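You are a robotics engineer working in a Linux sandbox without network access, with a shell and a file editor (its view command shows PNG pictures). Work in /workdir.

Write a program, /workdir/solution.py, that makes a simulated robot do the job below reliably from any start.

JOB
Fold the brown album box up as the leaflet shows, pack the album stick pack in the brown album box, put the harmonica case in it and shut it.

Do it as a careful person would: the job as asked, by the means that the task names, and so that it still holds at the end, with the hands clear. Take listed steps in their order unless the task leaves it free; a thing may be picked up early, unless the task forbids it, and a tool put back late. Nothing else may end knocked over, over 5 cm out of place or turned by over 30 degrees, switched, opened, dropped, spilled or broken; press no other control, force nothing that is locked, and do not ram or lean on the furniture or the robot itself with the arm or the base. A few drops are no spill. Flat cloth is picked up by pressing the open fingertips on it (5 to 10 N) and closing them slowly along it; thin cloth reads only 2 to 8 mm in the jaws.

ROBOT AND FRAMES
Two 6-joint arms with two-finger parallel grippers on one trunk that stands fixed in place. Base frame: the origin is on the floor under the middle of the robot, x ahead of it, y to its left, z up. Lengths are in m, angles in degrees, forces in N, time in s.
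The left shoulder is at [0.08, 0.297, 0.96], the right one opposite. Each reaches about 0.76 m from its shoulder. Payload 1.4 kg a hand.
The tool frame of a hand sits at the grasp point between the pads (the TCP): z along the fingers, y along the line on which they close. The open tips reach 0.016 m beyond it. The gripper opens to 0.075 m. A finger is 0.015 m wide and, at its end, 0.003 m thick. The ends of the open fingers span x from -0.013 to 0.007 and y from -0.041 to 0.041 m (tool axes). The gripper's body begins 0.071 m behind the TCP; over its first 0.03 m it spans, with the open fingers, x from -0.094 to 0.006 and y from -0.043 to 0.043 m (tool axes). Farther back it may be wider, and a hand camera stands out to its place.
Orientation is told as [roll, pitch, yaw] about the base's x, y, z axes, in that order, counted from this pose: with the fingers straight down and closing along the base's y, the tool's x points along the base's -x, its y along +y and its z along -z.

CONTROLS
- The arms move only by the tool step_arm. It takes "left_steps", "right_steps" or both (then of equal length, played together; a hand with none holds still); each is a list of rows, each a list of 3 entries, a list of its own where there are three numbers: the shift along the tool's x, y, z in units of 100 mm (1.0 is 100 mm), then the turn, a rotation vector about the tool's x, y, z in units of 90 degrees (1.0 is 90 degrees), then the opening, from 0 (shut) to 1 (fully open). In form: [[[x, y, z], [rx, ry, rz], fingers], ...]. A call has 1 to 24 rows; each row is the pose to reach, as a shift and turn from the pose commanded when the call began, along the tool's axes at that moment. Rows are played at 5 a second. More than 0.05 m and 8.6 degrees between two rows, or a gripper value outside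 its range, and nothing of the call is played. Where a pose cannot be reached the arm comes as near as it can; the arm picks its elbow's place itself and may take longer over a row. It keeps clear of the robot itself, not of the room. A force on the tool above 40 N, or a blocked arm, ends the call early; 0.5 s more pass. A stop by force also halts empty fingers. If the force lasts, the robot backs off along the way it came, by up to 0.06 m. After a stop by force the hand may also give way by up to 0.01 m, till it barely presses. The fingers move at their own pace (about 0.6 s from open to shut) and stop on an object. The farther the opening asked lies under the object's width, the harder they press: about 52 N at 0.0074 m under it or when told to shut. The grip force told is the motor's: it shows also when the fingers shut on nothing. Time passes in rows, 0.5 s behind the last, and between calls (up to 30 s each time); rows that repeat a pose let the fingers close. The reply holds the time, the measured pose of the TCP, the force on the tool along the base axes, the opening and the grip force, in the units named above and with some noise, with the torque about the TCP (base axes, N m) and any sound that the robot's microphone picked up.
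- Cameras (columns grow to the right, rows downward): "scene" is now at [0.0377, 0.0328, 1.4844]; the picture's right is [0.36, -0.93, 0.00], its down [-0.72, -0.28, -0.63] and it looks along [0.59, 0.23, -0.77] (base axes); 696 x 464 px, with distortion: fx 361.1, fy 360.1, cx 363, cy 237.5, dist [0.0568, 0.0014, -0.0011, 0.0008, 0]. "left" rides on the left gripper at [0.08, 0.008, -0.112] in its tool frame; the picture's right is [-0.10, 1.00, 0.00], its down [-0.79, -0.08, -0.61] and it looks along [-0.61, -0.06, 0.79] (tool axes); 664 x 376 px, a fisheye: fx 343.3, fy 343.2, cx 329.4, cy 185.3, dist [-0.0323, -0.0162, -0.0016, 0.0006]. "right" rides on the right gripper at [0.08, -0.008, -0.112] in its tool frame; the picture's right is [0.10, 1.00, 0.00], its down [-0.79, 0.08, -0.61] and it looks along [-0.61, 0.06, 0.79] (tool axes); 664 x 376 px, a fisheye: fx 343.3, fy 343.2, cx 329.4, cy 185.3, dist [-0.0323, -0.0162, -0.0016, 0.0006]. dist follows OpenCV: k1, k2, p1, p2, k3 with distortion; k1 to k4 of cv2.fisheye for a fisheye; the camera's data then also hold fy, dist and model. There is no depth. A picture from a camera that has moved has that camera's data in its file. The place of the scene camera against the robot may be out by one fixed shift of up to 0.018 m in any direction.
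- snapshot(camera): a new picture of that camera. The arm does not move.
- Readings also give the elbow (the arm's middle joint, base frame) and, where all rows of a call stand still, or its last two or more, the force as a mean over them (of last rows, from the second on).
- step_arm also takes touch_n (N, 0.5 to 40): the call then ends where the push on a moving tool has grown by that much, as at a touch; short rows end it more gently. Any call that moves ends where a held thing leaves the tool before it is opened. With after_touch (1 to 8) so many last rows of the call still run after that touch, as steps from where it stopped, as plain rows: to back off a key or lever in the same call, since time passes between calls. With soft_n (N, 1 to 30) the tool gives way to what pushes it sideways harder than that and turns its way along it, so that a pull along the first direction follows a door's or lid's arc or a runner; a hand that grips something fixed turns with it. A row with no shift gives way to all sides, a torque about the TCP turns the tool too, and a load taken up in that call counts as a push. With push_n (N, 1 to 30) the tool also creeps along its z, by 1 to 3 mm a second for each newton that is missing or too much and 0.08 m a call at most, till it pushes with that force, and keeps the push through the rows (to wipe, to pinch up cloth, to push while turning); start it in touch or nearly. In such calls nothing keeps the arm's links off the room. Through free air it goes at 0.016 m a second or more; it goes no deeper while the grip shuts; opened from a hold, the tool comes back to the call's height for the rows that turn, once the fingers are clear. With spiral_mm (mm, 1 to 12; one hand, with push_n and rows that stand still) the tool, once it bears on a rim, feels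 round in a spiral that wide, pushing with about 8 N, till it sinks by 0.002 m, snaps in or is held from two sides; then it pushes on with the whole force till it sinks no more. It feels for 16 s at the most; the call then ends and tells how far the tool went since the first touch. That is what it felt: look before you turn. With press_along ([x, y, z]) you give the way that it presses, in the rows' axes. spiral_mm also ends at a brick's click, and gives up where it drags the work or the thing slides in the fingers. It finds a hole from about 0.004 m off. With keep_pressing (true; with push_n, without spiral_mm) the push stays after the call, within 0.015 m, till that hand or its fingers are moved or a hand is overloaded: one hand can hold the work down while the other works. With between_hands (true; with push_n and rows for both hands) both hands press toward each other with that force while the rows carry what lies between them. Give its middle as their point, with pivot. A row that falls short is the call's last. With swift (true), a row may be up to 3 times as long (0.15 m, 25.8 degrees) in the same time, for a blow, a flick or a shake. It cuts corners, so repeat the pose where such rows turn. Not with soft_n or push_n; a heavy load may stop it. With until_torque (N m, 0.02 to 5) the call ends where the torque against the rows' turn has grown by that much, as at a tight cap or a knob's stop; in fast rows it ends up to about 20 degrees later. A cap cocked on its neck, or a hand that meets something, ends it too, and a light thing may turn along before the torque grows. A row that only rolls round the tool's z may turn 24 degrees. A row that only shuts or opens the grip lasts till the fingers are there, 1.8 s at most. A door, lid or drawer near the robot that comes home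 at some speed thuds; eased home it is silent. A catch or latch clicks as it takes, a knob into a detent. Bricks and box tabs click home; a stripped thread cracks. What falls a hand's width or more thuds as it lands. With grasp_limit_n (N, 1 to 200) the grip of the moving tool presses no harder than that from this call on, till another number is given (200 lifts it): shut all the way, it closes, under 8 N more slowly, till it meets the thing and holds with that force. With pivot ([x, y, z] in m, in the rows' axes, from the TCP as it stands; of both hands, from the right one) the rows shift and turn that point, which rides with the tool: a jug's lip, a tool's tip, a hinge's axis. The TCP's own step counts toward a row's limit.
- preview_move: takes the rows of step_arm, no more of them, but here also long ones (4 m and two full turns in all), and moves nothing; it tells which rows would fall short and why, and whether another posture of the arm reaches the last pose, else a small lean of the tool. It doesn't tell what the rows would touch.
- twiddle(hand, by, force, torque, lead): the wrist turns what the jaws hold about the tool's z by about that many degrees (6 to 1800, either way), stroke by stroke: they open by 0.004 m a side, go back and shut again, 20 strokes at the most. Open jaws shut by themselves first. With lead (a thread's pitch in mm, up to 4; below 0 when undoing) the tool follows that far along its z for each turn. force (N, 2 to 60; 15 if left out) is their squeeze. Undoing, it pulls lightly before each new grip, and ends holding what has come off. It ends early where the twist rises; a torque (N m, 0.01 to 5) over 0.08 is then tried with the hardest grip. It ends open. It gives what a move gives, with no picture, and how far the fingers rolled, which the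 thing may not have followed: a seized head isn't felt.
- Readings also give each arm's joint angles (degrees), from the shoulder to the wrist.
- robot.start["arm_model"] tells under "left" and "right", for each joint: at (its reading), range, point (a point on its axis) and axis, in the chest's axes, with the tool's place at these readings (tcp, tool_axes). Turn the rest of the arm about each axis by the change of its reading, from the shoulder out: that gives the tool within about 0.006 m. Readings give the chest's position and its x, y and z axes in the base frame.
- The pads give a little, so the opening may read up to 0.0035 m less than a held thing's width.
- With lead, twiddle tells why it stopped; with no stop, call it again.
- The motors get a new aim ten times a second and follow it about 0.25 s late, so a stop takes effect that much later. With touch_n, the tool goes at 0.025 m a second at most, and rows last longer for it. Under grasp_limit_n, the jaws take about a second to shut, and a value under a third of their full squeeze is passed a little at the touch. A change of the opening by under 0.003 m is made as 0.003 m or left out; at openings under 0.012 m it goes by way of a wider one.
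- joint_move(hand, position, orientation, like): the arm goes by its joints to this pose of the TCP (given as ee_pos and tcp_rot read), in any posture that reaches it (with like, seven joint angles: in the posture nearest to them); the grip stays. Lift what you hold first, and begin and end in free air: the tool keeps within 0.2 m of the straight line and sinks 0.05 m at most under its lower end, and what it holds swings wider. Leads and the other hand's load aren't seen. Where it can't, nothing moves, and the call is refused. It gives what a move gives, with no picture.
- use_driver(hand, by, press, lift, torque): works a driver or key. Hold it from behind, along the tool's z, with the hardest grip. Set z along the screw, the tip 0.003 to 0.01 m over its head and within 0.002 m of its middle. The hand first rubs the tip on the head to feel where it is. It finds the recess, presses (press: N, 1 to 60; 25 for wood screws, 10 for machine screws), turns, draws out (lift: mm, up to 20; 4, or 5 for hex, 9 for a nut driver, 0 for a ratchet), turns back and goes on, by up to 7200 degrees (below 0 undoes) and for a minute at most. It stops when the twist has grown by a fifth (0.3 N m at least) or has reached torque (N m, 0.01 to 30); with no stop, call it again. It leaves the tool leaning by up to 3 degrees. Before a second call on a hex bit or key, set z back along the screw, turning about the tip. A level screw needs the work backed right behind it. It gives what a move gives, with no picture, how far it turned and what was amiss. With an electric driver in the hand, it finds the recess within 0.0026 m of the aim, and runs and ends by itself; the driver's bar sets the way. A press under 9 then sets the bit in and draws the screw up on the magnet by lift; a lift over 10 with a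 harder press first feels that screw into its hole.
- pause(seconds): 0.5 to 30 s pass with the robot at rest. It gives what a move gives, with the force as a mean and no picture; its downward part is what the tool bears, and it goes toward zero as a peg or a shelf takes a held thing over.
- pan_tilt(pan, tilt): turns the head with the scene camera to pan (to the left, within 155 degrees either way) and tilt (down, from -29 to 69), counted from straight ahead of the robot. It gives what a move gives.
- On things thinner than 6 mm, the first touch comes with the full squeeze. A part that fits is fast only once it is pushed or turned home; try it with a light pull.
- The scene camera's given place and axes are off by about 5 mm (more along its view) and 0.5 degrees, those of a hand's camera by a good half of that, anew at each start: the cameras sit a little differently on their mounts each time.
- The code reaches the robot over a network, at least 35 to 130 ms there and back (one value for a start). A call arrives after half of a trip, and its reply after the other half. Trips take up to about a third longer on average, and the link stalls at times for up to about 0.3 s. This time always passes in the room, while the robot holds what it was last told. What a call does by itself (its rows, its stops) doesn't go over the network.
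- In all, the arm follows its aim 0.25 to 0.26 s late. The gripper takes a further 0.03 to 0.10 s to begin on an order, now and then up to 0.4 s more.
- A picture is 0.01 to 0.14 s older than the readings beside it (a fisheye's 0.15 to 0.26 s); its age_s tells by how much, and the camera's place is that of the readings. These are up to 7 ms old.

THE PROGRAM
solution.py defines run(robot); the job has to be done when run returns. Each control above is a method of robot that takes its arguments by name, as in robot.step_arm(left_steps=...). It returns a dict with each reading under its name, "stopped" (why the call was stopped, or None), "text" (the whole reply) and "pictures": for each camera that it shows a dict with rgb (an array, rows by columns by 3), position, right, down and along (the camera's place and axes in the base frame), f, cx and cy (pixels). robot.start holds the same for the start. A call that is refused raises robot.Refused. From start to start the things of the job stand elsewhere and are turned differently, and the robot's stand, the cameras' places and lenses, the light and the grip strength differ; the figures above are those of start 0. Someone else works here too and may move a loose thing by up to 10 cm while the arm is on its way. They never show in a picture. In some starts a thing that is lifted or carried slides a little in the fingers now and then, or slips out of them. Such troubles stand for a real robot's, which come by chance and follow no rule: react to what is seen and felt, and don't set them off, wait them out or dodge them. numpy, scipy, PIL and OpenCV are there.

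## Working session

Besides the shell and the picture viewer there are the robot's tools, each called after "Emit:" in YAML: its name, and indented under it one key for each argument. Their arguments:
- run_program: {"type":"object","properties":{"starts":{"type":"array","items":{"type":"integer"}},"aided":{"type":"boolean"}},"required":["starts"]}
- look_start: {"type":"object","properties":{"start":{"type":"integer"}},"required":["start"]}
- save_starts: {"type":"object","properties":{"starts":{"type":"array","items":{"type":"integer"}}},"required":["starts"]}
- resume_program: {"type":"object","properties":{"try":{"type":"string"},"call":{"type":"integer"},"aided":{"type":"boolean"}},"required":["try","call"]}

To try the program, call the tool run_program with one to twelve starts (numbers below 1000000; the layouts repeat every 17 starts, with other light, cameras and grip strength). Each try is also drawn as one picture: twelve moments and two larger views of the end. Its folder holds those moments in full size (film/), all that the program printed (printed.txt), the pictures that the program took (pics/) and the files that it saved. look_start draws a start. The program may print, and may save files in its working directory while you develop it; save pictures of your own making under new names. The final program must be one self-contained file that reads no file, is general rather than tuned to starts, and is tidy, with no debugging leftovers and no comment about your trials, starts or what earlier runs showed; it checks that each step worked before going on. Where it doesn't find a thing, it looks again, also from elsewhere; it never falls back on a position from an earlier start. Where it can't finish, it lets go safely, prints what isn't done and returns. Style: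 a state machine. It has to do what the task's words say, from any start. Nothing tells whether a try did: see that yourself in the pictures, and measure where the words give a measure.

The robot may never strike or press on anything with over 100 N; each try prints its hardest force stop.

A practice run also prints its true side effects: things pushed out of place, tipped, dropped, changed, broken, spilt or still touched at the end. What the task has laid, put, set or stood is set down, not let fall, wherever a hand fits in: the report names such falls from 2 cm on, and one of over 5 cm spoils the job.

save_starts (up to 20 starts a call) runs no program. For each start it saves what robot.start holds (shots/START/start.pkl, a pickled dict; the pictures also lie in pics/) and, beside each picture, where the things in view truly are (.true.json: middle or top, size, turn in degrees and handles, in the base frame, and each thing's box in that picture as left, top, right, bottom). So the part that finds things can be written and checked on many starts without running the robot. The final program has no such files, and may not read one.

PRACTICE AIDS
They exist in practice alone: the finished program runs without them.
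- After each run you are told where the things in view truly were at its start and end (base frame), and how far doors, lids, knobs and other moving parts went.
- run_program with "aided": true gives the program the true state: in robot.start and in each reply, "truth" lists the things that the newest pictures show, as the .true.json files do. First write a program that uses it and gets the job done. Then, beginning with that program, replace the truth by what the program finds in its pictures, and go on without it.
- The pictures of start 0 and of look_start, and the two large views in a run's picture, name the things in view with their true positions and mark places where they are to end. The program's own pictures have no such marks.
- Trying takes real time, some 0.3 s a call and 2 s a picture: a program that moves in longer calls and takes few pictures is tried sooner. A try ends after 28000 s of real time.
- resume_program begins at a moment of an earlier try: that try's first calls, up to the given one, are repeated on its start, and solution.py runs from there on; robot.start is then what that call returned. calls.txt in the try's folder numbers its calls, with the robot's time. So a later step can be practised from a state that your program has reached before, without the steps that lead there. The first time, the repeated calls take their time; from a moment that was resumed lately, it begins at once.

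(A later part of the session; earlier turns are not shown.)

```bash
cd /workdir/dev; cat src/50_strokes.py src/60_plan.py
```

```text
# ---------------------------------------------------------------- strokes that fold the card

WIDE = FULL_OPEN * 1000
LENGTH = {"side": 49.2, "wing": 42.2, "flap": 43.3, "front": 48.9, "back": 48.9}


def on_card(frames, x, y, z):
    """The place of a point that is given in mm from the middle of the box's base."""
    return frames[1][0] + frames[0][0] @ (x, y, z) / 1000


class Straddle:
    """A hand set across a crease; places are (out, up) in mm from the middle of the crease."""

    def __init__(self, frames, crease, along, flip, lean):
        self.crease, self.along, self.flip = crease, along, flip
        self.length, self.cost = LENGTH[crease.split()[0]], abs(lean) / 3
        _, point, out, _ = PANELS[crease]
        self.out = frames[0][0] @ (*out, 0)
        self.axis = np.cross(self.out, EZ)
        self.origin = on_card(frames, *point, THICK / 2) + self.axis * along / 1000
        self.upright = rot(self.out * lean) @ np.array([-flip * self.axis, flip * self.out, -EZ]).T
        self.corner = -0.0055 * np.sign(self.upright[2, 0].round(2))

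    def pose(self, place, aside, tilt, gap, press=0, inward=0, twist=0, squeeze=0):
        """The point of the fingers' end that lies `aside` mm outward of their middle is at `place`."""
        return Pose(self.origin + (self.out * place[0] + EZ * place[1]) / 1000, rot(self.axis * tilt) @ self.upright,
                    gap / 1000, (self.corner, self.flip * aside / 1000, TIP_Z), -EZ * press - self.out * inward,
                    -self.axis * twist, max(gap - squeeze, 0) / 1000)

    def measure(self, arm, aside=0):
        """The place where such a point of the fingers' end is now."""
        at = arm.here(self.pose((0, 0), aside, 0, 0).point).at - self.origin
        return np.array([at @ self.out, at[2]]) * 1000


class Folder(Straddle):
    """Folds a short panel: the inner finger holds the card down and the outer one works the free edge."""

    PRESS = 17

    def __init__(self, frames, crease, along, flip, lean=0):
        super().__init__(frames, crease, along, flip, lean)
        self.low, self.top = (-4.5, 28) if crease.startswith("side") else (-20, 32)      # the range of the tilt
        R, offset = (part[NAMES.index(PANELS[crease][0])] for part in frames)
        self.afloat = offset + R @ frames[0][0].T @ (self.origin - frames[1][0])     # the crease, when not pressed
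        self.slope = np.arcsin((R @ frames[0][0].T @ self.out)[2]) / RAD
        self.cost = min(0.8 * abs(lean) + crease.startswith("side") * abs(along) / 8, 19)

    @property
    def outline(self):
        return [self.vantage(), self.toe((self.length, 55), self.low, 60),
                self.toe((self.length + 8, 0), self.low, 60, press=3), self.heel(24, -2.3, WIDE, press=self.PRESS),
                self.heel(24, self.top - 6, 70, press=self.PRESS), self.heel(38, self.top, 35, press=self.PRESS)]

    def vantage(self):
        return self.pose((-20, 72 + (self.afloat[2] - self.origin[2]) * 1000), 0, 0, WIDE)

    def edge(self, angle):
        """The lower corner of the panel's free edge."""
        return polar(self.length, angle) + polar(THICK / 2, angle - 90)

    def edge_height(self, angle):
        return (self.afloat[2] - TABLE) * 1000 + self.edge(angle + self.slope)[1]

    def heel(self, depth, tilt, gap, up=0, **loads):
        """The inner finger stands `depth` mm inside the crease."""
        return self.pose((-depth - 3, 1.5 + up), -gap / 2 - 3, tilt, gap, **loads)

    def toe(self, place, tilt, gap, **loads):
        """The outer fingertip is at `place`."""
        return self.pose(place, gap / 2, tilt, gap, **loads)

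    def lift(self, arm, angle):
        """Pinches the edge of a panel that lies low against the inner finger, and rocks the hand back on that."""
        reach = self.edge(angle)[0]
        arm.glide(self.toe((reach + 7, 45), -4.5, WIDE), self.toe((reach + 7, 5), -4.5, WIDE))
        arm.glide(self.toe((reach + 7, -1.5), -4.5, WIDE, press=2.5),
                  self.toe((reach - 2, -1.5), -4.5, WIDE, press=2, inward=1), speed=0.02)
        now = self.measure(arm, WIDE / 2)[0]
        self.origin = self.origin + self.out * min(0, now - reach) / 1000
        depth = WIDE - max(now, reach)
        x, z = self.edge(np.arange(angle, 80.0)) + [[depth + 3], [-1.5]]
        overlap = max(0.0, z[0] + 3)
        spans = np.sqrt(x * x + z * z - overlap ** 2)
        tilts = (np.arctan2(z, x) - np.arctan2(overlap, spans)) / RAD

        def pose(tilt, twist=0.0):
            late = np.clip((tilt - 10) / 18, 0, 1)
            return self.heel(depth, tilt, np.interp(tilt, tilts, spans), press=25 - 7 * late, inward=5 - 4 * late,
                             twist=twist, squeeze=np.interp(tilt, (-2.3, 8, 26), (11, 13, 14)))

        arm.glide(self.heel(depth, -3.5, WIDE, press=3, twist=0.12),
                  self.heel(depth, -2.6, WIDE, press=25, inward=5, twist=0.22))
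        arm.glide(pose(-2.6, 0.22), dwell=2, grasp_limit_n=21 if angle < 5 else 16)
        arm.glide(pose(1.5), spin=5)
        arm.glide(pose(6), pose(10), spin=15)
        arm.glide(*[pose(tilt) for tilt in np.linspace(10, self.top, 5)[1:]], spin=25)
        arm.glide(self.heel(depth, self.top, WIDE, press=6), grasp_limit_n=200)
        arm.glide(self.heel(depth, 0, WIDE, press=1), self.heel(depth, 0, WIDE, 50))

    def scooping_tilt(self, angle):
        return float(np.clip(angle + self.slope - 30 + min((self.afloat[2] - self.origin[2]) * 1000, 8), -22, 0))

    def scoop(self, arm, angle, top=20):
        """Gets the outer finger under the raised edge, closes on the panel and turns it up."""
        height, room, first = (self.afloat[2] - self.origin[2]) * 1000, self.edge_height(angle), self.scooping_tilt(angle)
        self.origin, angle = self.afloat, angle + self.slope
        bite = min((self.length + 4) * sin(angle - first), (room - 1) / cos(first))
        press = 3 if bite * cos(first) > room - 3 else 0

        def pose(a, tilt, spare=0, up=0, **loads):
            sunk = np.clip(self.edge(a)[1] - self.edge(angle)[1], 0, height) - np.interp(a, (65, 100), (0, height + 5))
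            gap = (bite * cos(a - tilt) + THICK) / sin(a - tilt)
            return self.toe(self.edge(a) + (spare, -sunk) + polar(up - bite, tilt + 90), tilt, gap + spare, **loads)

        arm.glide(pose(angle, first, 8, 50), pose(angle, first, 8, 8))
        arm.glide(pose(angle, first, 8, press=press), speed=0.03)
        arm.glide(pose(angle, first, press=press), speed=0.02, grasp_limit_n=200)
        for part in np.split(np.linspace(angle, 90 + top, 25)[1:], 4):
            arm.glide(*[pose(a, max(first, a - 90), squeeze=6, press=press * 0.7) for a in part], speed=0.03)
        rest = self.edge(0.5 * (90 + top))[0]
        back = [self.pose(polar(self.length - bite, 90 + t) + (0, 5), 0, t, 3, squeeze=3) for t in (top / 2, 0, -11)]
        arm.glide(*back, self.toe((rest + 8, 30), -11, 45), self.toe((rest + 12, 64), 0, 55), speed=0.04)

    def iron(self, arm, angle, goal):
        """Folds a half raised panel far over and keeps it there, so that it springs back to upright."""
        depth = min(WIDE - self.edge(angle)[0] - 7, self.length + 6)
        arm.glide(self.heel(depth, -2.3, WIDE, 45), self.heel(depth, -2.3, WIDE, 8))
        arm.glide(self.heel(depth, -2.3, WIDE, press=3), speed=0.02)
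        depth = -self.measure(arm, -WIDE / 2 - 3)[0] - 3
        foot = np.array([-depth - 3, 1.5])
        if depth * cos(self.top) < self.length:
            goal = min(goal, 88 + self.top + np.arcsin(depth * cos(self.top) / self.length) / RAD)
        arm.glide(self.heel(depth, -2.3, WIDE, press=self.PRESS),
                  self.heel(depth, -2.3, depth + self.edge(angle)[0] + 3, press=self.PRESS),
                  grasp_limit_n=8 if angle < 70 else 9.5)
        way = []
        for a in np.append(np.arange(angle, goal - 2, 4), goal):
            tilt = np.clip(max((a - angle) * 0.4, (a - 65) * 0.65) - 1, 0, self.top)
            x, z = self.edge(a) - foot
            span = x * cos(tilt) + z * sin(tilt)
            if a > 90 + tilt:
                tilt = min(tilt, bearing(self.edge(a) * (1 - 9 / self.length) - foot))
                span = ((depth + 3) * sin(a) + 1.5 * cos(a) + 1.5) / sin(a - tilt)
            way.append(self.heel(depth, tilt, span - 3, press=self.PRESS, squeeze=1))
        for k in range(0, len(way), 8):
            arm.glide(*way[k:k + 8])
        arm.rig.call("pause", seconds=6)
        arm.glide(*[self.heel(depth, tilt, gap, press=10) for gap in np.linspace(span - 3, WIDE, 5)[1:]],
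                  self.heel(depth, 0, WIDE, press=2), self.heel(depth, 0, WIDE, 66), grasp_limit_n=200)
        return goal


class EarTurner:
    """Takes an ear from above and swings it about its upright crease."""

    def __init__(self, frames, crease, flip, first):
        parent, point, out, _ = PANELS[crease]
        R, offset = (part[NAMES.index(parent)] for part in frames)
        self.out = R @ (*out, 0)
        self.axis = np.cross(self.out, R[:, 2])
        self.up = self.axis * np.sign(self.axis[2])
        self.origin = offset + R @ (np.sign(point[0]) * 127, point[1], THICK / 2) / 1000
        self.flip, self.first, self.cost = flip, first, first / 4

    @property
    def outline(self):
        return [self.vantage(0), self.pose(85, 30, 45), self.pose(0, 45, 0, self.first)] + [
            self.pose(a, 3) for a in np.linspace(self.first, 156, 5)]

    def vantage(self, angle):
        return self.pose(angle, WIDE, 55, max(angle, self.first))

    def pose(self, angle, gap, up=0, turn=None, squeeze=0, press=0):
        out = rot(self.axis * angle) @ self.out
        x = rot(self.axis * (angle if turn is None else turn)) @ self.out * self.flip
        return Pose(self.origin + (out * (40 + 5 * self.flip) + self.up * up) / 1000,
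                    np.array([x, np.cross(-self.up, x), -self.up]).T, gap / 1000, push=-EZ * press,
                    aim=max(gap - squeeze, 0) / 1000)

    def swing(self, arm, angle, goal):
        first = max(angle, self.first)
        arm.glide(self.pose(angle, 40, 35, first), self.pose(angle, 40, 0, first), dwell=1)
        arm.glide(self.pose((angle + first) / 2, 20, 0, first), self.pose(first, 3, squeeze=3),
                  dwell=2, speed=0.03, grasp_limit_n=200)
        arm.glide(*[self.pose(a, 3, squeeze=3, press=3) for a in np.linspace(first, goal, int((goal - first) / 7.5) + 2)])
        arm.rig.call("pause", seconds=6)
        rest = goal * 0.57
        arm.glide(*[self.pose(a, 3, squeeze=3, press=3) for a in np.linspace(goal, rest, 10)[1:]])
        arm.glide(self.pose(rest, 30), self.pose(rest, 30), self.pose(rest, 30, 45))


class WallHolder:
    """Holds a side wall from above, to slide the box or to pitch it about its back crease."""

    WAYS = ((28, -20), (1, -1), range(-20, 30, 5))

    def __init__(self, frames, side, y, flip, lean):
        R, offset = (part[NAMES.index(side)] for part in frames)
        self.R, self.origin = frames[0][0], frames[1][0]
        self.point = (offset + R @ (np.sign(PANELS[side][1][0]) * 0.125, y / 1000, 0.0015) - self.origin) @ self.R * 1000
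        self.axes = rot(-EX * lean) @ np.array([-flip * EY, -flip * EX, -EZ]).T
        self.cost, self.hinge = abs(lean) / 5, HALF_Y

    @property
    def outline(self):
        return [self.pose(0, WIDE, 55), self.pose(0)]

    def pose(self, pitch, gap=3, up=0, press=0):
        hinge, turn = np.array([0, self.hinge, THICK / 2]), rot(-EX * pitch)
        at = hinge + turn @ (self.point + EZ * up - hinge)
        return Pose(self.origin + self.R @ at / 1000, self.R @ turn @ self.axes, gap / 1000, push=-EZ * press,
                    aim=0 if gap <= 3 else None)

    def take(self, arm):
        arm.glide(self.pose(0, 32, 40), self.pose(0, 32), dwell=1)
        arm.glide(self.pose(0), dwell=4, grasp_limit_n=200)

    def leave(self, arm):
        arm.glide(self.pose(0, 28), dwell=2)
        arm.glide(self.pose(0, 28, 55))


# ---------------------------------------------------------------- where the box must lie and how the hands get there

def hand_balls(p, R, width):
    """Middles and radii of balls that fill the hand at one or many poses; the first two are its fingertips."""
    w = width / 2
    balls = np.array([(x, s * y, z, r) for x, y, z, r in (
        (0, w + 0.002, 0.009, 0.007), (-0.035, w + 0.004, -0.03, 0.012), (-0.07, 0.025, -0.09, 0.03),
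        (-0.015, 0.025, -0.09, 0.028)) for s in (1, -1)] + [(0.08, 0, -0.12, 0.032), (-0.044, 0, -0.17, 0.05)])
    return p[..., None, :] + balls[:, :3] @ np.swapaxes(R, -1, -2), balls[:, 3]


def turned(points, angles):
    """The points, turned about the vertical by each of the angles."""
    c, s = (f(angles).reshape(-1, *[1] * (points.ndim - 1)) for f in (cos, sin))
    x, y, z = np.moveaxis(points, -1, 0)
    return np.stack([c * x - s * y, s * x + c * y, z + 0 * c], -1)


def placed(poses, boxes):
    """The places and axes of the tool at these poses, when they are turned and shifted by each of `boxes`."""
    p = turned(np.array([pose.tcp for pose in poses]), boxes[:, 2]) + boxes[:, None] * (0.001, 0.001, 0)
    return p, np.swapaxes(turned(np.array([pose.R.T for pose in poses]), boxes[:, 2]), -1, -2)


class Site:
    """The table, the leaflet that stands on it and the robot's own platform."""

    AMPLE = 25      # mm or degrees of room, more than which is no better

    def __init__(self, table, leaflet):
        self.table, self.leaflet = table, leaflet

    def clearance(self, points):
        x, y, z = np.moveaxis(self.leaflet.local(points), -1, 0)
        leaflet = np.max([0.451 * z - 0.892 * x, 0.976 * (x - 0.193) + 0.217 * z, abs(y) - 0.21, z - 0.265], 0)
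        return np.minimum(leaflet, np.maximum(points[..., 0] - PLATFORM[1][0], points[..., 2] - PLATFORM[1][2]))

    def inside_edge(self, points):
        return (TABLE_SIZE / 2 - abs(self.table.local(points)[..., :2])).min(-1)

    def footing(self, boxes):
        """How far the box's base is from the table's edge at each of these places."""
        base = turned(rectangle(2 * HALF_X, 2 * HALF_Y) / 1000, boxes[:, 2]) + boxes[:, None] * (0.001, 0.001, 0)
        return self.inside_edge(base).min(1)

    def room(self, hand, poses, boxes=((0, 0, 0),)):
        """The least room that an arm has at these poses, with the box at each of these places."""
        boxes, least = np.array(boxes, float), self.AMPLE
        for pose in poses:
            sent = [pose, pose.but(at=pose.at + pose.push / 250)] if np.linalg.norm(pose.push) > 5 else [pose]
            p, R = placed(sent, boxes)
            middles, radii = hand_balls(p, R, pose.width)
            clear = self.clearance(middles[:, 0]) - radii
            clear[:, 4:] = np.minimum(clear[:, 4:], (middles[:, 0, 4:, 2] - TABLE - radii[4:]) * 2)
            if len(sent) > 1:
                clear = np.minimum(clear, np.maximum(*(middles[:, 1] - PLATFORM[1])[..., ::2].T).T - radii + 0.01)
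            if pose.push[2] < 0:
                clear[:, :2] = np.minimum(clear[:, :2], self.inside_edge(middles[:, 0, :2]))
            least = np.minimum(least, np.minimum(joint_room(hand, p, R).min(1), clear.min(1) * 1000))
        return least


class Role:
    """A hand's part in a step, with all the ways in which it can be played."""

    def __init__(self, hands, kind, *choices):
        frames = CARD.frames((0, 0, 0), {"side L": 85, "side R": 85})
        self.strokes = {((hand, way),): kind(frames, *way) for hand, way in product(hands, product(*choices))}
        self.chart = None

    def ratings(self, site, boxes):
        """For each cast of hands and ways, how well it goes with the box lying at each of these places."""
        rated = {}
        for cast, stroke in self.strokes.items():
            room = site.room(cast[0][0], stroke.outline, boxes)
            rated[cast] = room - stroke.cost * np.clip(room / 20, 0, 0.7)
        return rated

    def shun(self, arm, way):
        """Makes a way that did not work less likely to be chosen again."""
        stroke = self.strokes[(arm.hand, way), ]
        stroke.cost, self.chart = min(stroke.cost + 8, 19), None

    def best(self, site, boxes):
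        """The rating and the cast that do best with the box at all of these places."""
        return max(((rating.min(), cast) for cast, rating in self.ratings(site, boxes).items()), key=lambda r: r[0])


class Duet(Role):
    """Two roles that are played together, by ways in which the hands keep clear of each other."""

    WRIST = np.array([(-0.043, 0, -0.1), (-0.044, 0, -0.17)]), np.array([0.055, 0.078])     # what the robot keeps apart

    def __init__(self, first, second):
        self.roles, self.chart = (first, second), None
        count = len(next(iter(first.strokes.values())).duet)        # the first may join in for the last poses only
        self.poses = {cast: stroke.duet[-count:] for role in self.roles for cast, stroke in role.strokes.items()}
        gaps = [self.gaps(*([[balls(pose) for pose in self.poses[cast]] for cast in role.strokes] for role in self.roles))
                for balls in (self.hand, self.wrist)]
        self.room = dict(zip(product(first.strokes, second.strokes), np.minimum(*gaps).ravel()))

    @staticmethod
    def hand(pose):
        return np.c_[hand_balls(pose.tcp, pose.R, pose.width)]

    def wrist(self, pose):
        return np.c_[pose.tcp + pose.push / 400 + self.WRIST[0] @ pose.R.T, self.WRIST[1]]

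    @staticmethod
    def gaps(first, second):
        a, b = np.array(first)[:, None, :, :, None], np.array(second)[None, :, :, None]
        return (np.linalg.norm((a - b)[..., :3], axis=-1) - (a + b)[..., 3]).min((2, 3, 4)) * 1000

    def ratings(self, site, boxes):
        boxes, rated = np.array(boxes, float), {}
        first, second = (role.ratings(site, boxes) for role in self.roles)
        for (a, b), room in self.room.items():
            if room > 5:
                rating = np.minimum(np.minimum(first[a], second[b]), room)
                fit = rating > 0
                if fit.any():
                    rating[fit] = np.minimum(rating[fit], self.elbow_room(a, b, boxes[fit]))
                rated[a + b] = rating + (first[a] + second[b]).clip(0) * (rating > 0) / 40
        return rated

    def elbow_room(self, first, second, boxes):
        """How far the two arms keep from each other in these casts, with the box at each of these places."""
        a, b = (limb_points(cast[0][0], *placed(self.poses[cast], boxes)) for cast in (first, second))
        return np.linalg.norm(a[:, :, :, None] - b[:, :, None], axis=-1).min((1, 2, 3)) * 1000 - 110


class Relay(Role):
    """Two duets in a row, through which the second hand keeps to its way."""

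    def __init__(self, first, then, throughout):
        self.duets, self.chart = (Duet(first, throughout), Duet(then, throughout)), None

    def ratings(self, site, boxes):
        first, then = (duet.ratings(site, boxes) for duet in self.duets)
        sequels = {}
        for (_, kept), rating in then.items():
            sequels[kept] = np.maximum(sequels.get(kept, rating), rating)
        return {cast: np.minimum(rating, sequels[cast[1]]) + (rating + sequels[cast[1]]).clip(0) / 80
                for cast, rating in first.items() if cast[1] in sequels}

    def sequel(self, site, box, kept):
        """The best way for the first hand's second role."""
        rated = self.duets[1].ratings(site, [box])
        return max((cast for cast in rated if cast[1] == kept), key=lambda cast: rated[cast].min())[0][1]


class Planner:
    """Chooses places for the box from which as many steps as possible can be done."""

    def __init__(self, site, box):
        self.site = site
        boxes = np.array(list(product(np.arange(280, 620, 20.0), np.arange(-120, 320, 20.0),
                                      box[2] + np.arange(-54, 55, 6))))
        self.boxes = boxes[self.fit(boxes, CARD.frames((0, 0, 0), dict.fromkeys(CREASES[:3] + ["side L", "side R"], 90)),
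                                    []) > 0]

    def fit(self, boxes, frames, items):
        """How far the card is, in mm, from the things on the table and from tipping off it."""
        chart, corners = Chart((0, 0), 0.45, 0.003), np.vstack(CARD.slabs(frames))
        apart = cv2.distanceTransform(1 - chart.fill(CARD.slabs(frames)).astype(np.uint8), cv2.DIST_L2, 5) * chart.cell
        foot = [(x, y, 0) for x in (0, 0.06, 0.12, 0.19) for y in np.linspace(-0.21, 0.21, 15)]
        things = np.vstack([self.site.leaflet.world(foot)] + [item.corners()[::2] for item in items])
        shift = boxes[:, None] * (0.001, 0.001, 0)
        local = np.einsum("nki,nji->nkj", things - shift, turned(np.eye(3), boxes[:, 2]))
        clear = sample(apart, local[..., :2] / chart.cell + chart.count).min(1)
        nearest = (turned(corners, boxes[:, 2]) + shift)[..., 0].min(1) - 0.05
        return np.min([clear, self.site.footing(boxes), nearest], 0) * 1000

    def chart(self, role):
        if role.chart is None:
            role.chart = np.max(list(role.ratings(self.site, self.boxes).values()), 0)
        return role.chart

    def route(self, steps, box, angles, items):
        """A way to slide the box to the place that is best for these steps, and how well the first goes there."""
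        frames, scale = CARD.frames((0, 0, 0), angles), (1, 1, 3.3)
        fit = self.fit(self.boxes, frames, items)
        least = min(self.fit(np.array([box]), frames, items)[0] - 2, 4)

        def line(a, b):
            return np.linspace(a, b, 2 + int(np.linalg.norm((b - a) * scale) / 20))

        def is_free(a, b):
            return self.fit(line(a, b), frames, items).min() >= least

        free = fit > 6
        boxes, value = np.vstack([self.boxes[free], box]), 0
        apart = cdist(boxes * scale, boxes * scale).astype(np.float32)
        for step in steps[::-1]:
            rating = self.chart(step)[free]
            worth = np.interp(rating, (0, 8, 18), (-150, -8, 0)) + value
            value = np.maximum(worth, (worth - 15 - apart[:-1, :-1] / 15).max(1, initial=-1e6))
        links = np.where(apart < 36, apart + 0.01, 0)
        links[-1] = links[:, -1] = 0
        for i in np.argsort(apart[-1, :-1])[:30]:
            links[-1, i] = (apart[-1, i] + 0.01) * is_free(box, boxes[i])
        lengths, before = dijkstra(csr_matrix(links), indices=len(boxes) - 1, return_predecessors=True)
        worth = worth + np.minimum(fit[free], 24) / 4 - lengths[:-1] / 15
        if not np.isfinite(worth).any():
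            return [box], -1
        chain = [np.argmax(worth)]
        while before[chain[-1]] >= 0:
            chain.append(before[chain[-1]])
        promised, way = rating[chain[0]], [box]
        while len(chain) > 1:
            k = next((k for k, i in enumerate(chain[:-1]) if is_free(way[-1], boxes[i])), len(chain) - 2)
            way, chain = way + list(line(way[-1], boxes[chain[k]])[1:]), chain[:k + 1]
        return way, promised
```

```bash
cd /workdir/dev; cat last; ls /workdir; D=$(ls -d /workdir/tries/076* 2>/dev/null | head -20); echo $D; cat /tmp/tv.txt
```

```text
#!/bin/bash
# last [grep -E pattern]: logs of the newest run number
cd /workdir/runs; n=${R:-$(ls -d [0-9]* | tail -1 | cut -d_ -f1)}
for d in ${n}_*; do echo "#### $d"; grep -vE '^[0-9]+ travel [LR] w[0-9]+( g[0-9]+)?$' $d/log.txt | sed -n "/${FROM:-.}/,\$p" | grep -E "${1:-.}" | cut -c1-${W:-150} | head -${N:-200}; done
dev
pics
runs
shots
solution.py
start0
```

```bash
cd /workdir/dev; cat dbg.py | head -150
```

```text
# ---- development helpers
import json, pickle, os, time, sys, io, base64, zlib, traceback
np.set_printoptions(precision=1, suppress=True, linewidth=220)
LOG = open('log.txt', 'w') if os.path.exists('solution.py') and not os.path.exists('dev') else None
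OPT = dict(stop=None, mirror=False, save=True)
CKS = {}
def P(*a): print(*a, file=LOG, flush=True)
TN = {'left side':'side L','right side':'side R','left front ear':'front ear L','right front ear':'front ear R','left back ear':'back ear L','right back ear':'back ear R','front wall':'front','wall top':'top','inner wall':'inner','back wall':'back','lid':'lid','lid flap':'flap','left lid wing':'wing L','right lid wing':'wing R'}
def things(tr):
    if not tr: return {}
    tr = tr['things'] if isinstance(tr, dict) else tr
    return {t['name'].replace('brown album box', '').strip() or 'box': t for t in tr}
def short(n): return ''.join(w[0] for w in n.split()) if ' ' in n else n
PIV = {'lid flap': (0, 283.7), 'wall top': (0, -130.6), 'front wall': (0, -81.7), 'back wall': (0, 81.7), 'lid': (0, 130.6), 'left side': (-96.6, 0), 'right side': (96.6, 0)}
def truepose(T):
    ks = [k for k in PIV if k in T and k in D.get('fresh', T) and 'box' in D.get('fresh', T) and abs(T[k]['pivot'][2] - 0.7415) < 0.0016]
    A = np.array([(0, 0)] + [PIV[k] for k in ks]) @ [1, 1j]; Bq = np.array([T['box']['centre'][:2]] + [T[k]['pivot'][:2] for k in ks]) @ [1e3, 1e3j]
    z = ((Bq - Bq.mean()) * np.conj(A - A.mean())).sum() + 6000 * np.exp(1j * T['box']['yaw'] * RAD); z /= abs(z); c = Bq.mean() - z * A.mean()
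    return np.array([c.real, c.imag, np.angle(z) / RAD])
def tangles(T): return {TN[k]: t['now'] for k, t in T.items() if k in TN}
def bstate(b): return ' '.join('%s=%.0f' % (short(k), a) for k, a in b.angles().items() if abs(a) > 0.7) + ' box%s' % b.box
def overlay(b, view, sc=1, x=None):
    im = cv2.resize(view.picture['rgb'][:, :, ::-1], None, fx=sc, fy=sc, interpolation=cv2.INTER_CUBIC); cam = b.camera(view, x)[0]
    m = cv2.resize(view.blind.astype(np.uint8), None, fx=sc, fy=sc); cv2.drawContours(im, cv2.findContours(m, cv2.RETR_LIST, cv2.CHAIN_APPROX_NONE)[0], -1, (255, 0, 0), 1)
    for f, seek, image, col in ((CARD.contours, step_along, view.brown, (0, 0, 255)), (CARD.rims, ridge_along, view.flutes, (0, 255, 0))):
        _, px, nm = f(b.frames(x), cam)
        if not len(px): continue
        sh, ok = seek(image, view.blind, px, nm, 3, 0.05)
        for p, good, bl in zip(px, ok & (abs(sh) < 1.2), sample(view.blind, px)):
            if not bl: cv2.circle(im, tuple(np.round(((p+.5)*sc-.5)*16).astype(int)), 12, col if good else (255, 255, 255) if col[2] else (255, 255, 0), -1, cv2.LINE_AA, 4)
    return im if view.name == 'scene' else cv2.rotate(im, cv2.ROTATE_180)
D = dict(n=0, T={}, shown={}, bad=0, rig=None, box=None, share=0)
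def caller():
    f = sys._getframe(2); names = []; me = arm = None
    while f:
        n = f.f_code.co_name
        if n not in ('call', 'send', 'play', 'move', 'glide', 'follow', '_counted', 'view', '<listcomp>', 'work', 'run', 'wrapped') and not (n == 'swing' and isinstance(f.f_locals.get('self'), Arm)):
            if not names: me, arm = f.f_locals.get('self'), f.f_locals.get('arm')
            names.append(n)
        f = f.f_back
    return names[0] if names else '', me, arm
_call = Rig.call
def _counted(self, control, **k):
    D['rig'] = self; D['n'] += 1; r = _call(self, control, **k); T = things(r.get('truth')); D['T'].update(T); D['fresh'] = T
    D['pending'] = (D['n'], control, caller(), [h for h in ROOT if h + '_steps' in k], r)
    if control != 'step_arm': flush(self)
    return r
def flush(self):
    if not D.get('pending'): return
    n, control, (name, me, arm), hands, r = D.pop('pending'); s = ''; T = D['fresh']
    for h in hands:
        a = self.arms[h]; w = a.width; s += ' ' + h[0].upper()
        if isinstance(me, Straddle) and (a is arm): s += ' B(%.0f,%.0f) A(%.0f,%.0f) th%.0f' % (*me.measure(a, -w * 500), *me.measure(a, w * 500), rotvec(a.tool()[1] @ me.upright.T) @ me.axis)
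        elif name not in ('travel',): F = self.belief.frames(); s += ' (%.0f,%.0f,%.0f)' % tuple((a.here().at - F[1][0]) @ F[0][0] * 1e3)
        s += ' w%.0f' % (w * 1e3) + (' g%.0f' % r[h + '_grip_force'] if r[h + '_grip_force'] > 2 else '')
    if name in OPT.get('forces', ()): s += ' F%.0f,%.0f' % (r['left_contact_force'][2], r['right_contact_force'][2])
    for k, v in sorted(tangles(T).items()):
        if k in OPT.get('fine', ()): s += ' %s=%.1f' % (short(k), v)
        elif abs(v - D['shown'].get(k, 0)) > 1.9: s += ' %s=%.0f' % (short(k), v); D['shown'][k] = v
    if 'box' in T:
        c = np.array([*np.array(T['box']['centre']) * 1e3, T['box']['yaw'], T['box']['tilt']])
        if D['box'] is None or abs(c - D['box']).max() > 1.9: s += ' box(%.0f,%.0f,%.0f' % (c[0], c[1], c[3]) + (',t%.0f)' % c[4] if c[4] > 1 else ')'); D['box'] = c
    if r['stopped']: s += ' STOP ' + ('left-tool' if 'held thing' in r['stopped'] else r['stopped'][:80])
    for l in r['text'].split('\n'):
        if 'out of reach' in l or 'heard' in l: s += ' !' + l.replace('out of reach, approached as far as the arm can', 'OOR')[:110]; D['bad'] += 'reach' in l
    if s or control not in ('snapshot', 'pause'): P('%d %s%s' % (n, name if control == 'step_arm' else control, s))
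    if D['bad'] > 12: raise SystemExit
Rig.call = _counted
_play = Rig.play
def _flushed(self, plans, **o):
    try: return _play(self, plans, **o)
    finally: flush(self)
_counted0 = _counted
def _counted(self, control, **k):
    if D.get('pending'): flush(self)
    return _counted0(self, control, **k)
_flushed.__code__ = _flushed.__code__.replace(co_name='play'); Rig.play = _flushed; Rig.call = _counted
_adopt = Belief.adopt
def _adopted(self, fit): D['share'] = fit.merit; D['fit'] = fit; return _adopt(self, fit)
Belief.adopt = _adopted
_guess = best_guess
def best_guess(belief, view, guesses, span, turn):
    dump_view(view, 'g', x=belief.x.copy(), cov=belief.cov.copy(), mount=belief.mount, guesses=guesses, span=span, turn=turn)
    ok = _guess(belief, view, guesses, span, turn); A = belief.angles()
    P('%d GUESS %s %s %.2f' % (D['n'], view.name[0], 'ok' if ok else 'FAIL', D['share']), ' '.join('%s=%.0f/%.0f' % (short(k), A[k], tangles(D['T']).get(k, -99)) for k in guesses[0]), belief.box); return ok
def dump_view(view, name, **k):
    if OPT['save']: pickle.dump(dict(name=view.name, pic={**view.picture, 'rgb': cv2.imencode('.png', view.picture['rgb'])[1]}, arms=view.arms, T=dict(D['T']), fresh=list(D['fresh']), **k), open('%s%04d.pkl' % (name, D['n']), 'wb'))
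_locate = locate
def locate(belief, view, unsure=None, span=0.03, turn=4):
    dump_view(view, 'v', x=belief.x.copy(), cov=belief.cov.copy(), mount=belief.mount, unsure=dict(unsure or {}), span=span, turn=turn); t0 = time.process_time()
    ok = _locate(belief, view, unsure, span, turn); T = D['T']; s = ''; A = belief.angles()
    if 'box' in T: s = 'dbox%s%s' % (belief.box - truepose(T), '' if 'box' in D.get('fresh', T) else '?'); s += ''.join(' %s=%.0f/%.0f' % (short(k), A[k], v) for k, v in tangles(T).items() if abs(A[k] - v) > 2.9 or k in (unsure or {}))
    else: s = bstate(belief)
    P('%d LOOK %s %s %.2f %s' % (D['n'], view.name[0], 'ok' if ok else 'FAIL', D['share'], s))
    if OPT['mirror'] and 'box' in T:
        for k, v in tangles(T).items():
            if abs(A[k] - v) > 2.5 or not ok: belief.reset(belief.slot(k), v, 1)
        if ok and abs(belief.box - truepose(T) - D.setdefault('off', belief.box - truepose(T))).max() < 9: D['off'] = belief.box - truepose(T)
        elif 'off' in D: belief.reset(belief.part['box'], truepose(T) + D['off'], (1.5, 1.5, .5)); P('  box mirrored'); return True
    return ok
_find = Item.find
def _item_find(self, view, camera, table):
    ok = _find(self, view, camera, table); t = D['T'].get(self.name); b = D['rig'].belief
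    if view.name != 'scene': dump_view(view, 'i', x=b.x.copy(), cov=b.cov.copy(), mount=b.mount, item=self.name, table=(table.place, table.turn))
    P('%d ITEM %s %s %s' % (D['n'], self.name[:5], view.name[0], 'no' if not ok else '%s %.0f' % (self.footing.place[:2] * 1e3, self.footing.turn)), 'true %s %.0f' % (np.array(t['centre']) * 1e3, t['yaw']) if t else '')
    return ok
Item.find = _item_find
_room = Bench.make_room
def _make_room(self, steps):
    t0 = time.process_time(); r = _room(self, steps); P('ROOM', [(a.hand[0], *[getattr(x, 'name', x) for x in w]) for a, w in r], "'%.0f')" % steps[0].best(self.site, [self.belief.box])[0], self.belief.box); return r
Bench.make_room = _make_room
_place = Planner.route
def _placed(self, *a):
    t0 = time.process_time(); r = _place(self, *a); P('PLACE', a[1], '->', r[0][-1], len(r[0]), '%.0f' % r[1], 'cpu %.0f' % (time.process_time() - t0)); return r
Planner.route = _placed
class Saver(pickle.Pickler):
    def persistent_id(self, o):
        if isinstance(o, type) and globals().get(o.__name__) is o: return o.__name__
        if o is D['rig'].robot: return 'ROBOT'
        if o is D['rig'].reply: return 'REPLY'
        if isinstance(o, np.ndarray) and o.size > 2000 and len(o) != len(D['rig'].belief.x): return 'NONE'
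def checkpoint(job, state):
    if getattr(job, 'overview', None) is not None: return
    f = io.BytesIO(); Saver(f).dump((job, state, {k: D[k] for k in ('n', 'shown', 'box', 'T')}, D.get('off'))); open('ck%04d.bin' % D['n'], 'wb').write(pickle.dumps((job.rig.reply['time'], job.rig.reply['left_ee_pos'], zlib.compress(f.getvalue()))))
def wrap_state(name):
    method = getattr(Job, name)
    def wrapped(self, attempt):
        if name == OPT['stop']: P('STOPPED before', name); raise SystemExit
        if self.planner: checkpoint(self, name)
        P('== %s %d call %d t=%.0f %s' % (name, attempt, D['n'], self.rig.reply['time'], ' '.join('%s=%.0f' % (short(k), v) for k, v in sorted(tangles(D['T']).items()) if abs(v) > 1.5) if not attempt else ''))
        try: return method(self, attempt)
        except Trouble as t: P('TROUBLE', t); raise
        except Setback: P('SETBACK', [f.name for f in traceback.extract_tb(sys.exc_info()[2])]); raise
    setattr(Job, name, wrapped)
for _n in Job.STATES: wrap_state(_n)
def run(robot):
    key = sorted(CKS, key=lambda k: abs(k[0] - robot.start['time']) + 300 * abs(k[1] - robot.start['left_ee_pos'][0])) if robot.start['time'] > 1 else []
    if key: P('resumed', key[0], robot.start['time'], robot.start['left_ee_pos'][0])
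    try:
        if not key: job = Job(robot); D['rig'] = job.rig; D['T'].update(things(robot.start.get('truth'))); job.work()
        else:
            class Loader(pickle.Unpickler):
                def persistent_load(self, k): return robot if k == 'ROBOT' else robot.start if k == 'REPLY' else None if k == 'NONE' else globals()[k]
            old, state, d, off = Loader(io.BytesIO(zlib.decompress(base64.b64decode(CKS[key[0]])))).load(); D.update(d, rig=old.rig)
            if off is not None: D['off'] = off
            job = Job.__new__(Job); _init = Bench.__init__; Bench.__init__ = lambda *a: None; job.__init__(robot); Bench.__init__ = _init
            vars(job).update({k: v for k, v in vars(old).items() if k != 'steps'}); job.planner = Planner(job.site, job.belief.box); vars(job).setdefault('locked', list(LOCKED) if job.angle('front') > 80 else ()); [vars(a).setdefault('doubt', 1.0) for a in job.arms.values()]; job.work(state)
        P('END t=%.0f' % job.rig.reply['time'], ' '.join('%s=%.0f' % (short(k), v) for k, v in sorted(tangles(D['T']).items())))
    except SystemExit: P('EXIT')
```

```bash
cd /workdir/runs; for s in 21 24 18; do echo "### $s"; sed -n '/== front 0/,/== \(ears\|pack\|front 1\)/p' 076_start$s/log.txt | grep -vE '^[0-9]+ travel [LR] w[0-9]+( g[0-9]+)?$' | cut -c1-170 | head -48; done
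```

```text
### 21
== front 0 call 203 t=467 beL=-2 beR=88 feL=84 feR=90 sL=85 sR=86
ROOM [('l', 'side R', 48, -1, 20), ('r', 0, -1, 25)] '9') [303.6 147.5  26.1]
206 LOOK r ok 0.97 dbox[ 6.5 -1.3  0.3]
209 LOOK l ok 0.89 dbox[5.2 0.3 0.3]
210 take L (97,49,28) w32
211 take L (97,48,28) w2 g51 sR=90
212 raise_wall L (97,71,53) w2 g51 back=10 lid=9 box(296,160,28,t21)
213 raise_wall R B(89,91) A(89,91) th-35 w0 g38
214 raise_wall R B(64,122) A(64,122) th-33 w0 g38 front=10 inner=5 top=6
215 raise_wall R B(22,156) A(22,156) th-28 w0 g39 front=38 inner=8 top=9 box(298,162,28,t21)
216 raise_wall R B(2,163) A(2,163) th-18 w0 g38 front=51
217 raise_wall L (98,55,29) w2 g51 R B(13,88) A(13,88) th-19 w0 g38 back=-1 front=74 feL=87 lid=-0 top=7 box(298,154,26)
218 raise_wall L (98,55,28) w2 g52 inner=6
219 roll R B(1,86) A(1,86) th-16 w0 g39 front=88 feL=89
220 roll R B(-8,86) A(-8,86) th-15 w0 g38 front=91 inner=8 top=10
221 roll R B(-23,78) A(-23,78) th-15 w0 g38 feL=94 feR=98 inner=13 top=30
222 roll R B(-34,75) A(-24,72) th-15 w10 feL=96 feR=102 top=42
223 roll R B(-45,73) A(19,53) th-17 w68 top=52
224 roll R B(-44,75) A(13,39) th-33 w68 inner=10 top=49
225 roll R B(-40,65) A(-0,41) th-31 w47 feR=98 top=58
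226 roll R B(-44,54) A(0,37) th-21 w47 inner=13 top=73
227 roll R B(-42,47) A(3,36) th-13 w47 sL=88 top=82
228 roll R B(-42,41) A(-2,35) th-8 w40 g3 inner=23
229 roll R B(-33,26) A(-2,25) th-2 w30 g5 feL=93 feR=92 inner=43 top=93
230 roll R B(-31,14) A(-1,14) th0 w30 g2 inner=55
231 roll R B(-28,7) A(-2,7) th0 w26 g9 inner=62
232 clamp R B(-22,8) A(-2,7) th-1 w20 g13 feL=90 feR=91 inner=83 top=81
233 clamp R B(-8,7) A(0,7) th-0 w8 g51 inner=110 top=70
234 leave L (94,57,26) w28
235 leave L (98,54,83) w28
237 lock L (74,-73,61) w0 g35
238 lock L (74,-75,55) w0 g35
239 lock R B(-7,2) A(2,2) th0 w9 g19 inner=96 top=85 !heard: click, click
240 lock L (73,-74,110) w0 g36
241 lock R B(-15,2) A(13,3) th1 w28
242 lock R B(-16,73) A(12,73) th0 w28
245 GUESS r ok 0.99 front=89/89 top=94/85 inner=88/94 back=1/0 [302.2 155.9  26.5]
== ears 5 call 245 t=544 
### 24
== front 0 call 321 t=727 beL=85 beR=88 feL=82 feR=82 sL=81 sR=80
322 ITEM album s [ 390.3 -160.1] 145 true [ 396. -156.  749.] 145
322 ITEM harmo s [ 482.5 -128. ] -93 true [ 489. -124.  751.] 87
PLACE [398.7 267.9  -5.9] -> [420.  180.  -19.1] 7 8 cpu 0
324 LOOK l ok 0.83 dbox[-6.2 -2.4  0. ]
325 take L (-103,29,30) w32
326 take L (-101,28,30) w2 g59 sL=90 box(403,270,-6)
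327 slide_box L (-63,-34,30) w2 g59 box(423,183,-19)
328 leave L (-63,-34,30) w28 sL=81
329 leave L (-63,-34,84) w28
331 LOOK l ok 0.87 dbox[-5.3 -1.4  0.2]
ROOM [('l', 'side L', 48, 1, 20), ('r', 35, 1, 25)] '8') [418.  181.9 -18.6]
335 LOOK r ok 0.85 dbox[-5.6 -0.2  0.1]
338 LOOK l ok 0.88 dbox[-6.3 -1.7  0. ]
339 take L (-93,51,35) w32 beL=79 sL=91
340 take L (-95,48,36) w2 g59 beL=18 sL=88 box(427,181,-18)
341 raise_wall L (-96,75,70) w2 g59 back=2 lid=28 box(432,197,-18,t30)
342 raise_wall R B(77,104) A(77,104) th-35 w0 g41
343 raise_wall R B(49,131) A(49,131) th-34 w0 g41 front=6 inner=2 top=3
344 raise_wall R B(23,151) A(23,151) th-27 w0 g41 front=23 inner=6 top=7
345 raise_wall R B(-3,164) A(-3,164) th-18 w0 g41 front=44
346 raise_wall L (-94,47,36) w2 g59 R B(14,87) A(14,87) th-19 w0 g41 front=79 feL=89 feR=87 lid=10 box(428,180,-18)
347 raise_wall L (-93,46,36) w2 g59 back=0 beL=15
348 roll R B(-0,85) A(-0,85) th-16 w0 g41 front=88 feR=89
349 roll R B(-10,84) A(-10,84) th-15 w0 g41 front=91 feR=92 inner=9 top=11
350 roll R B(-23,78) A(-23,78) th-15 w0 g41 feL=100 feR=95 inner=13 top=30
351 roll R B(-34,74) A(-24,71) th-16 w10 feL=108 feR=98 inner=15 top=42
352 roll R B(-43,71) A(23,51) th-17 w69 front=64 feL=87 feR=86 inner=2 top=22
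353 roll R B(-37,78) A(22,43) th-31 w69
354 roll R B(-41,73) A(-0,49) th-31 w48 front=91 feL=92 feR=92
355 roll R B(-45,65) A(-0,48) th-21 w48
356 roll R B(-45,65) A(-1,49) th-20 w47
357 roll R B(-42,64) A(-1,49) th-19 w44
358 roll R B(-40,63) A(-1,50) th-19 w41 feL=90
359 roll R B(-44,59) A(-0,49) th-12 w45 beL=13
360 roll R B(-45,59) A(-1,49) th-12 w45
361 roll R B(-42,58) A(-1,49) th-11 w42
362 roll R B(-40,57) A(-1,50) th-11 w39
363 roll R B(-39,51) A(-0,45) th-8 w39 !right hand OOR: row 2 (row 2: the arm would meet the other arm; short by 0.006 m and 1.0 degrees)
364 roll R B(-34,26) A(5,22) th-6 w39 front=83 feR=88 top=25 STOP stopped in row 5 (right hand): the arm was blocked; the commanded pose is now th
365 roll L (-93,46,36) w2 g59 front=75 top=21
366 roll R B(-21,33) A(15,32) th-1 w36 front=72 feL=88 feR=86 !right hand OOR: row 2 (row 2: the arm would meet the other arm; short by 0.007 m and 1.0 degrees)
367 roll R B(-18,33) A(15,32) th-1 w32 inner=-0 top=16 !right hand OOR: row 1 (row 1: the arm would meet the other arm; short by 0.022 m and 3.0 degrees)
368 roll R B(-16,33) A(14,32) th-1 w30 g2 !right hand OOR: row 1 (row 1: the arm would meet the other arm; short by 0.022 m and 3.0 degrees)
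369 roll R B(-13,33) A(14,33) th-0 w27 top=14 !right hand OOR: row 1 (row 1: the arm would meet the other arm; short by 0.022 m and 3.0 degrees)
370 roll R B(-13,33) A(14,33) th-0 w27 !right hand OOR: row 1 (row 1: the arm would meet the other arm; short by 0.023 m and 3.0 degrees)
371 roll R B(-11,33) A(13,32) th-0 w24 g3 !right hand OOR: row 1 (row 1: the arm would meet the other arm; short by 0.022 m and 3.0 degrees)
372 roll R B(-13,32) A(15,32) th-0 w28 top=16 !right hand OOR: row 1 (row 1: the arm would meet the other arm; short by 0.021 m and 3.0 degrees)
### 18
== front 0 call 212 t=500 beL=90 beR=90 feL=83 feR=83 sL=82 sR=83
213 ITEM album s [ 718.7 -164.6] 145 true [ 709. -166.  749.] -33
213 ITEM harmo s [717. -37.] -139 true [709. -38. 751.] 41
PLACE [393.7 256.8  16.1] -> [360. 220.  22.] 4 13 cpu 0
215 LOOK l ok 0.86 dbox[ 8.   0.8 -0. ] feR=86/83
216 take L (-101,29,30) w32
217 take L (-100,29,29) w2 g51 sL=90 box(383,255,16)
218 slide_box L (-146,-7,30) w2 g51 box(349,218,22)
219 leave L (-146,-7,31) w28 sL=82
220 leave L (-145,-6,85) w28
222 LOOK l ok 0.84 dbox[9.1 0.5 0. ] feR=87/83
ROOM [('l', 'side R', 28, -1, 0), ('r', 35, -1, 25)] '13') [358.4 218.9  21.7]
226 LOOK r ok 0.95 dbox[9.2 0.5 0.3] feR=86/83
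229 LOOK l ok 0.80 dbox[8.9 1.3 0.3] feR=86/83
230 take L (100,28,30) w32
231 take L (100,27,29) w2 g51 sR=90 box(352,220,22)
232 raise_wall L (98,50,54) w2 g51 back=16 lid=4 box(345,231,22,t21)
233 raise_wall R B(77,103) A(77,103) th-35 w0 g7
234 raise_wall R B(43,131) A(43,131) th-35 w0 g8
235 raise_wall R B(15,159) A(15,159) th-30 w0 g7
236 raise_wall R B(-8,166) A(-8,166) th-20 w0 g7
237 raise_wall L (100,27,40) w2 g51 R B(12,86) A(12,86) th-21 w0 g7 back=3 front=4 lid=-0 box(351,222,22,t4)
238 raise_wall L (99,28,34) w2 g51 front=1 box(352,218,22)
239 roll R B(-12,87) A(-12,87) th-17 w0 g7
240 roll R B(-32,88) A(-32,88) th-18 w0 g7
241 roll R B(-51,78) A(-51,78) th-18 w0 g7
242 roll R B(-61,76) A(-51,73) th-19 w10
243 roll R B(-50,63) A(15,43) th-17 w68 feL=64
244 roll R B(-49,70) A(8,34) th-32 w68 feL=68 sL=92
245 roll R B(-49,59) A(-8,35) th-31 w48 feL=72 sL=82
246 roll R B(-47,43) A(-2,27) th-20 w48 feL=66 sL=88
247 roll R B(-47,21) A(-0,12) th-12 w48 feL=40 sL=84
248 roll R B(-39,13) A(0,8) th-7 w40
249 roll R B(-34,3) A(-1,2) th-2 w33 sL=79
250 roll R B(-31,1) A(-1,2) th1 w30 feL=46
251 roll R B(-29,1) A(-2,1) th1 w27 feL=50
252 clamp R B(-28,1) A(-8,1) th-1 w20 feL=60
253 clamp R B(-2,3) A(-2,3) th-0 w0 g34 feL=64
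254 leave L (100,27,33) w28 sR=84 box(345,216,22)
255 leave L (100,27,88) w28
257 lock L (74,-75,61) w0 g36
258 lock L (66,-74,48) w0 g36 feR=80 sR=92
259 lock R B(-7,2) A(3,2) th0 w10 feL=61
260 lock R B(-7,2) A(5,2) th0 w13
261 lock R B(-2,1) A(-2,1) th0 w0 g29 feL=64
262 lock L (66,-74,48) w0 g35
263 lock R B(-7,2) A(3,2) th0 w10 feL=62
264 lock R B(-8,2) A(5,2) th0 w13
```

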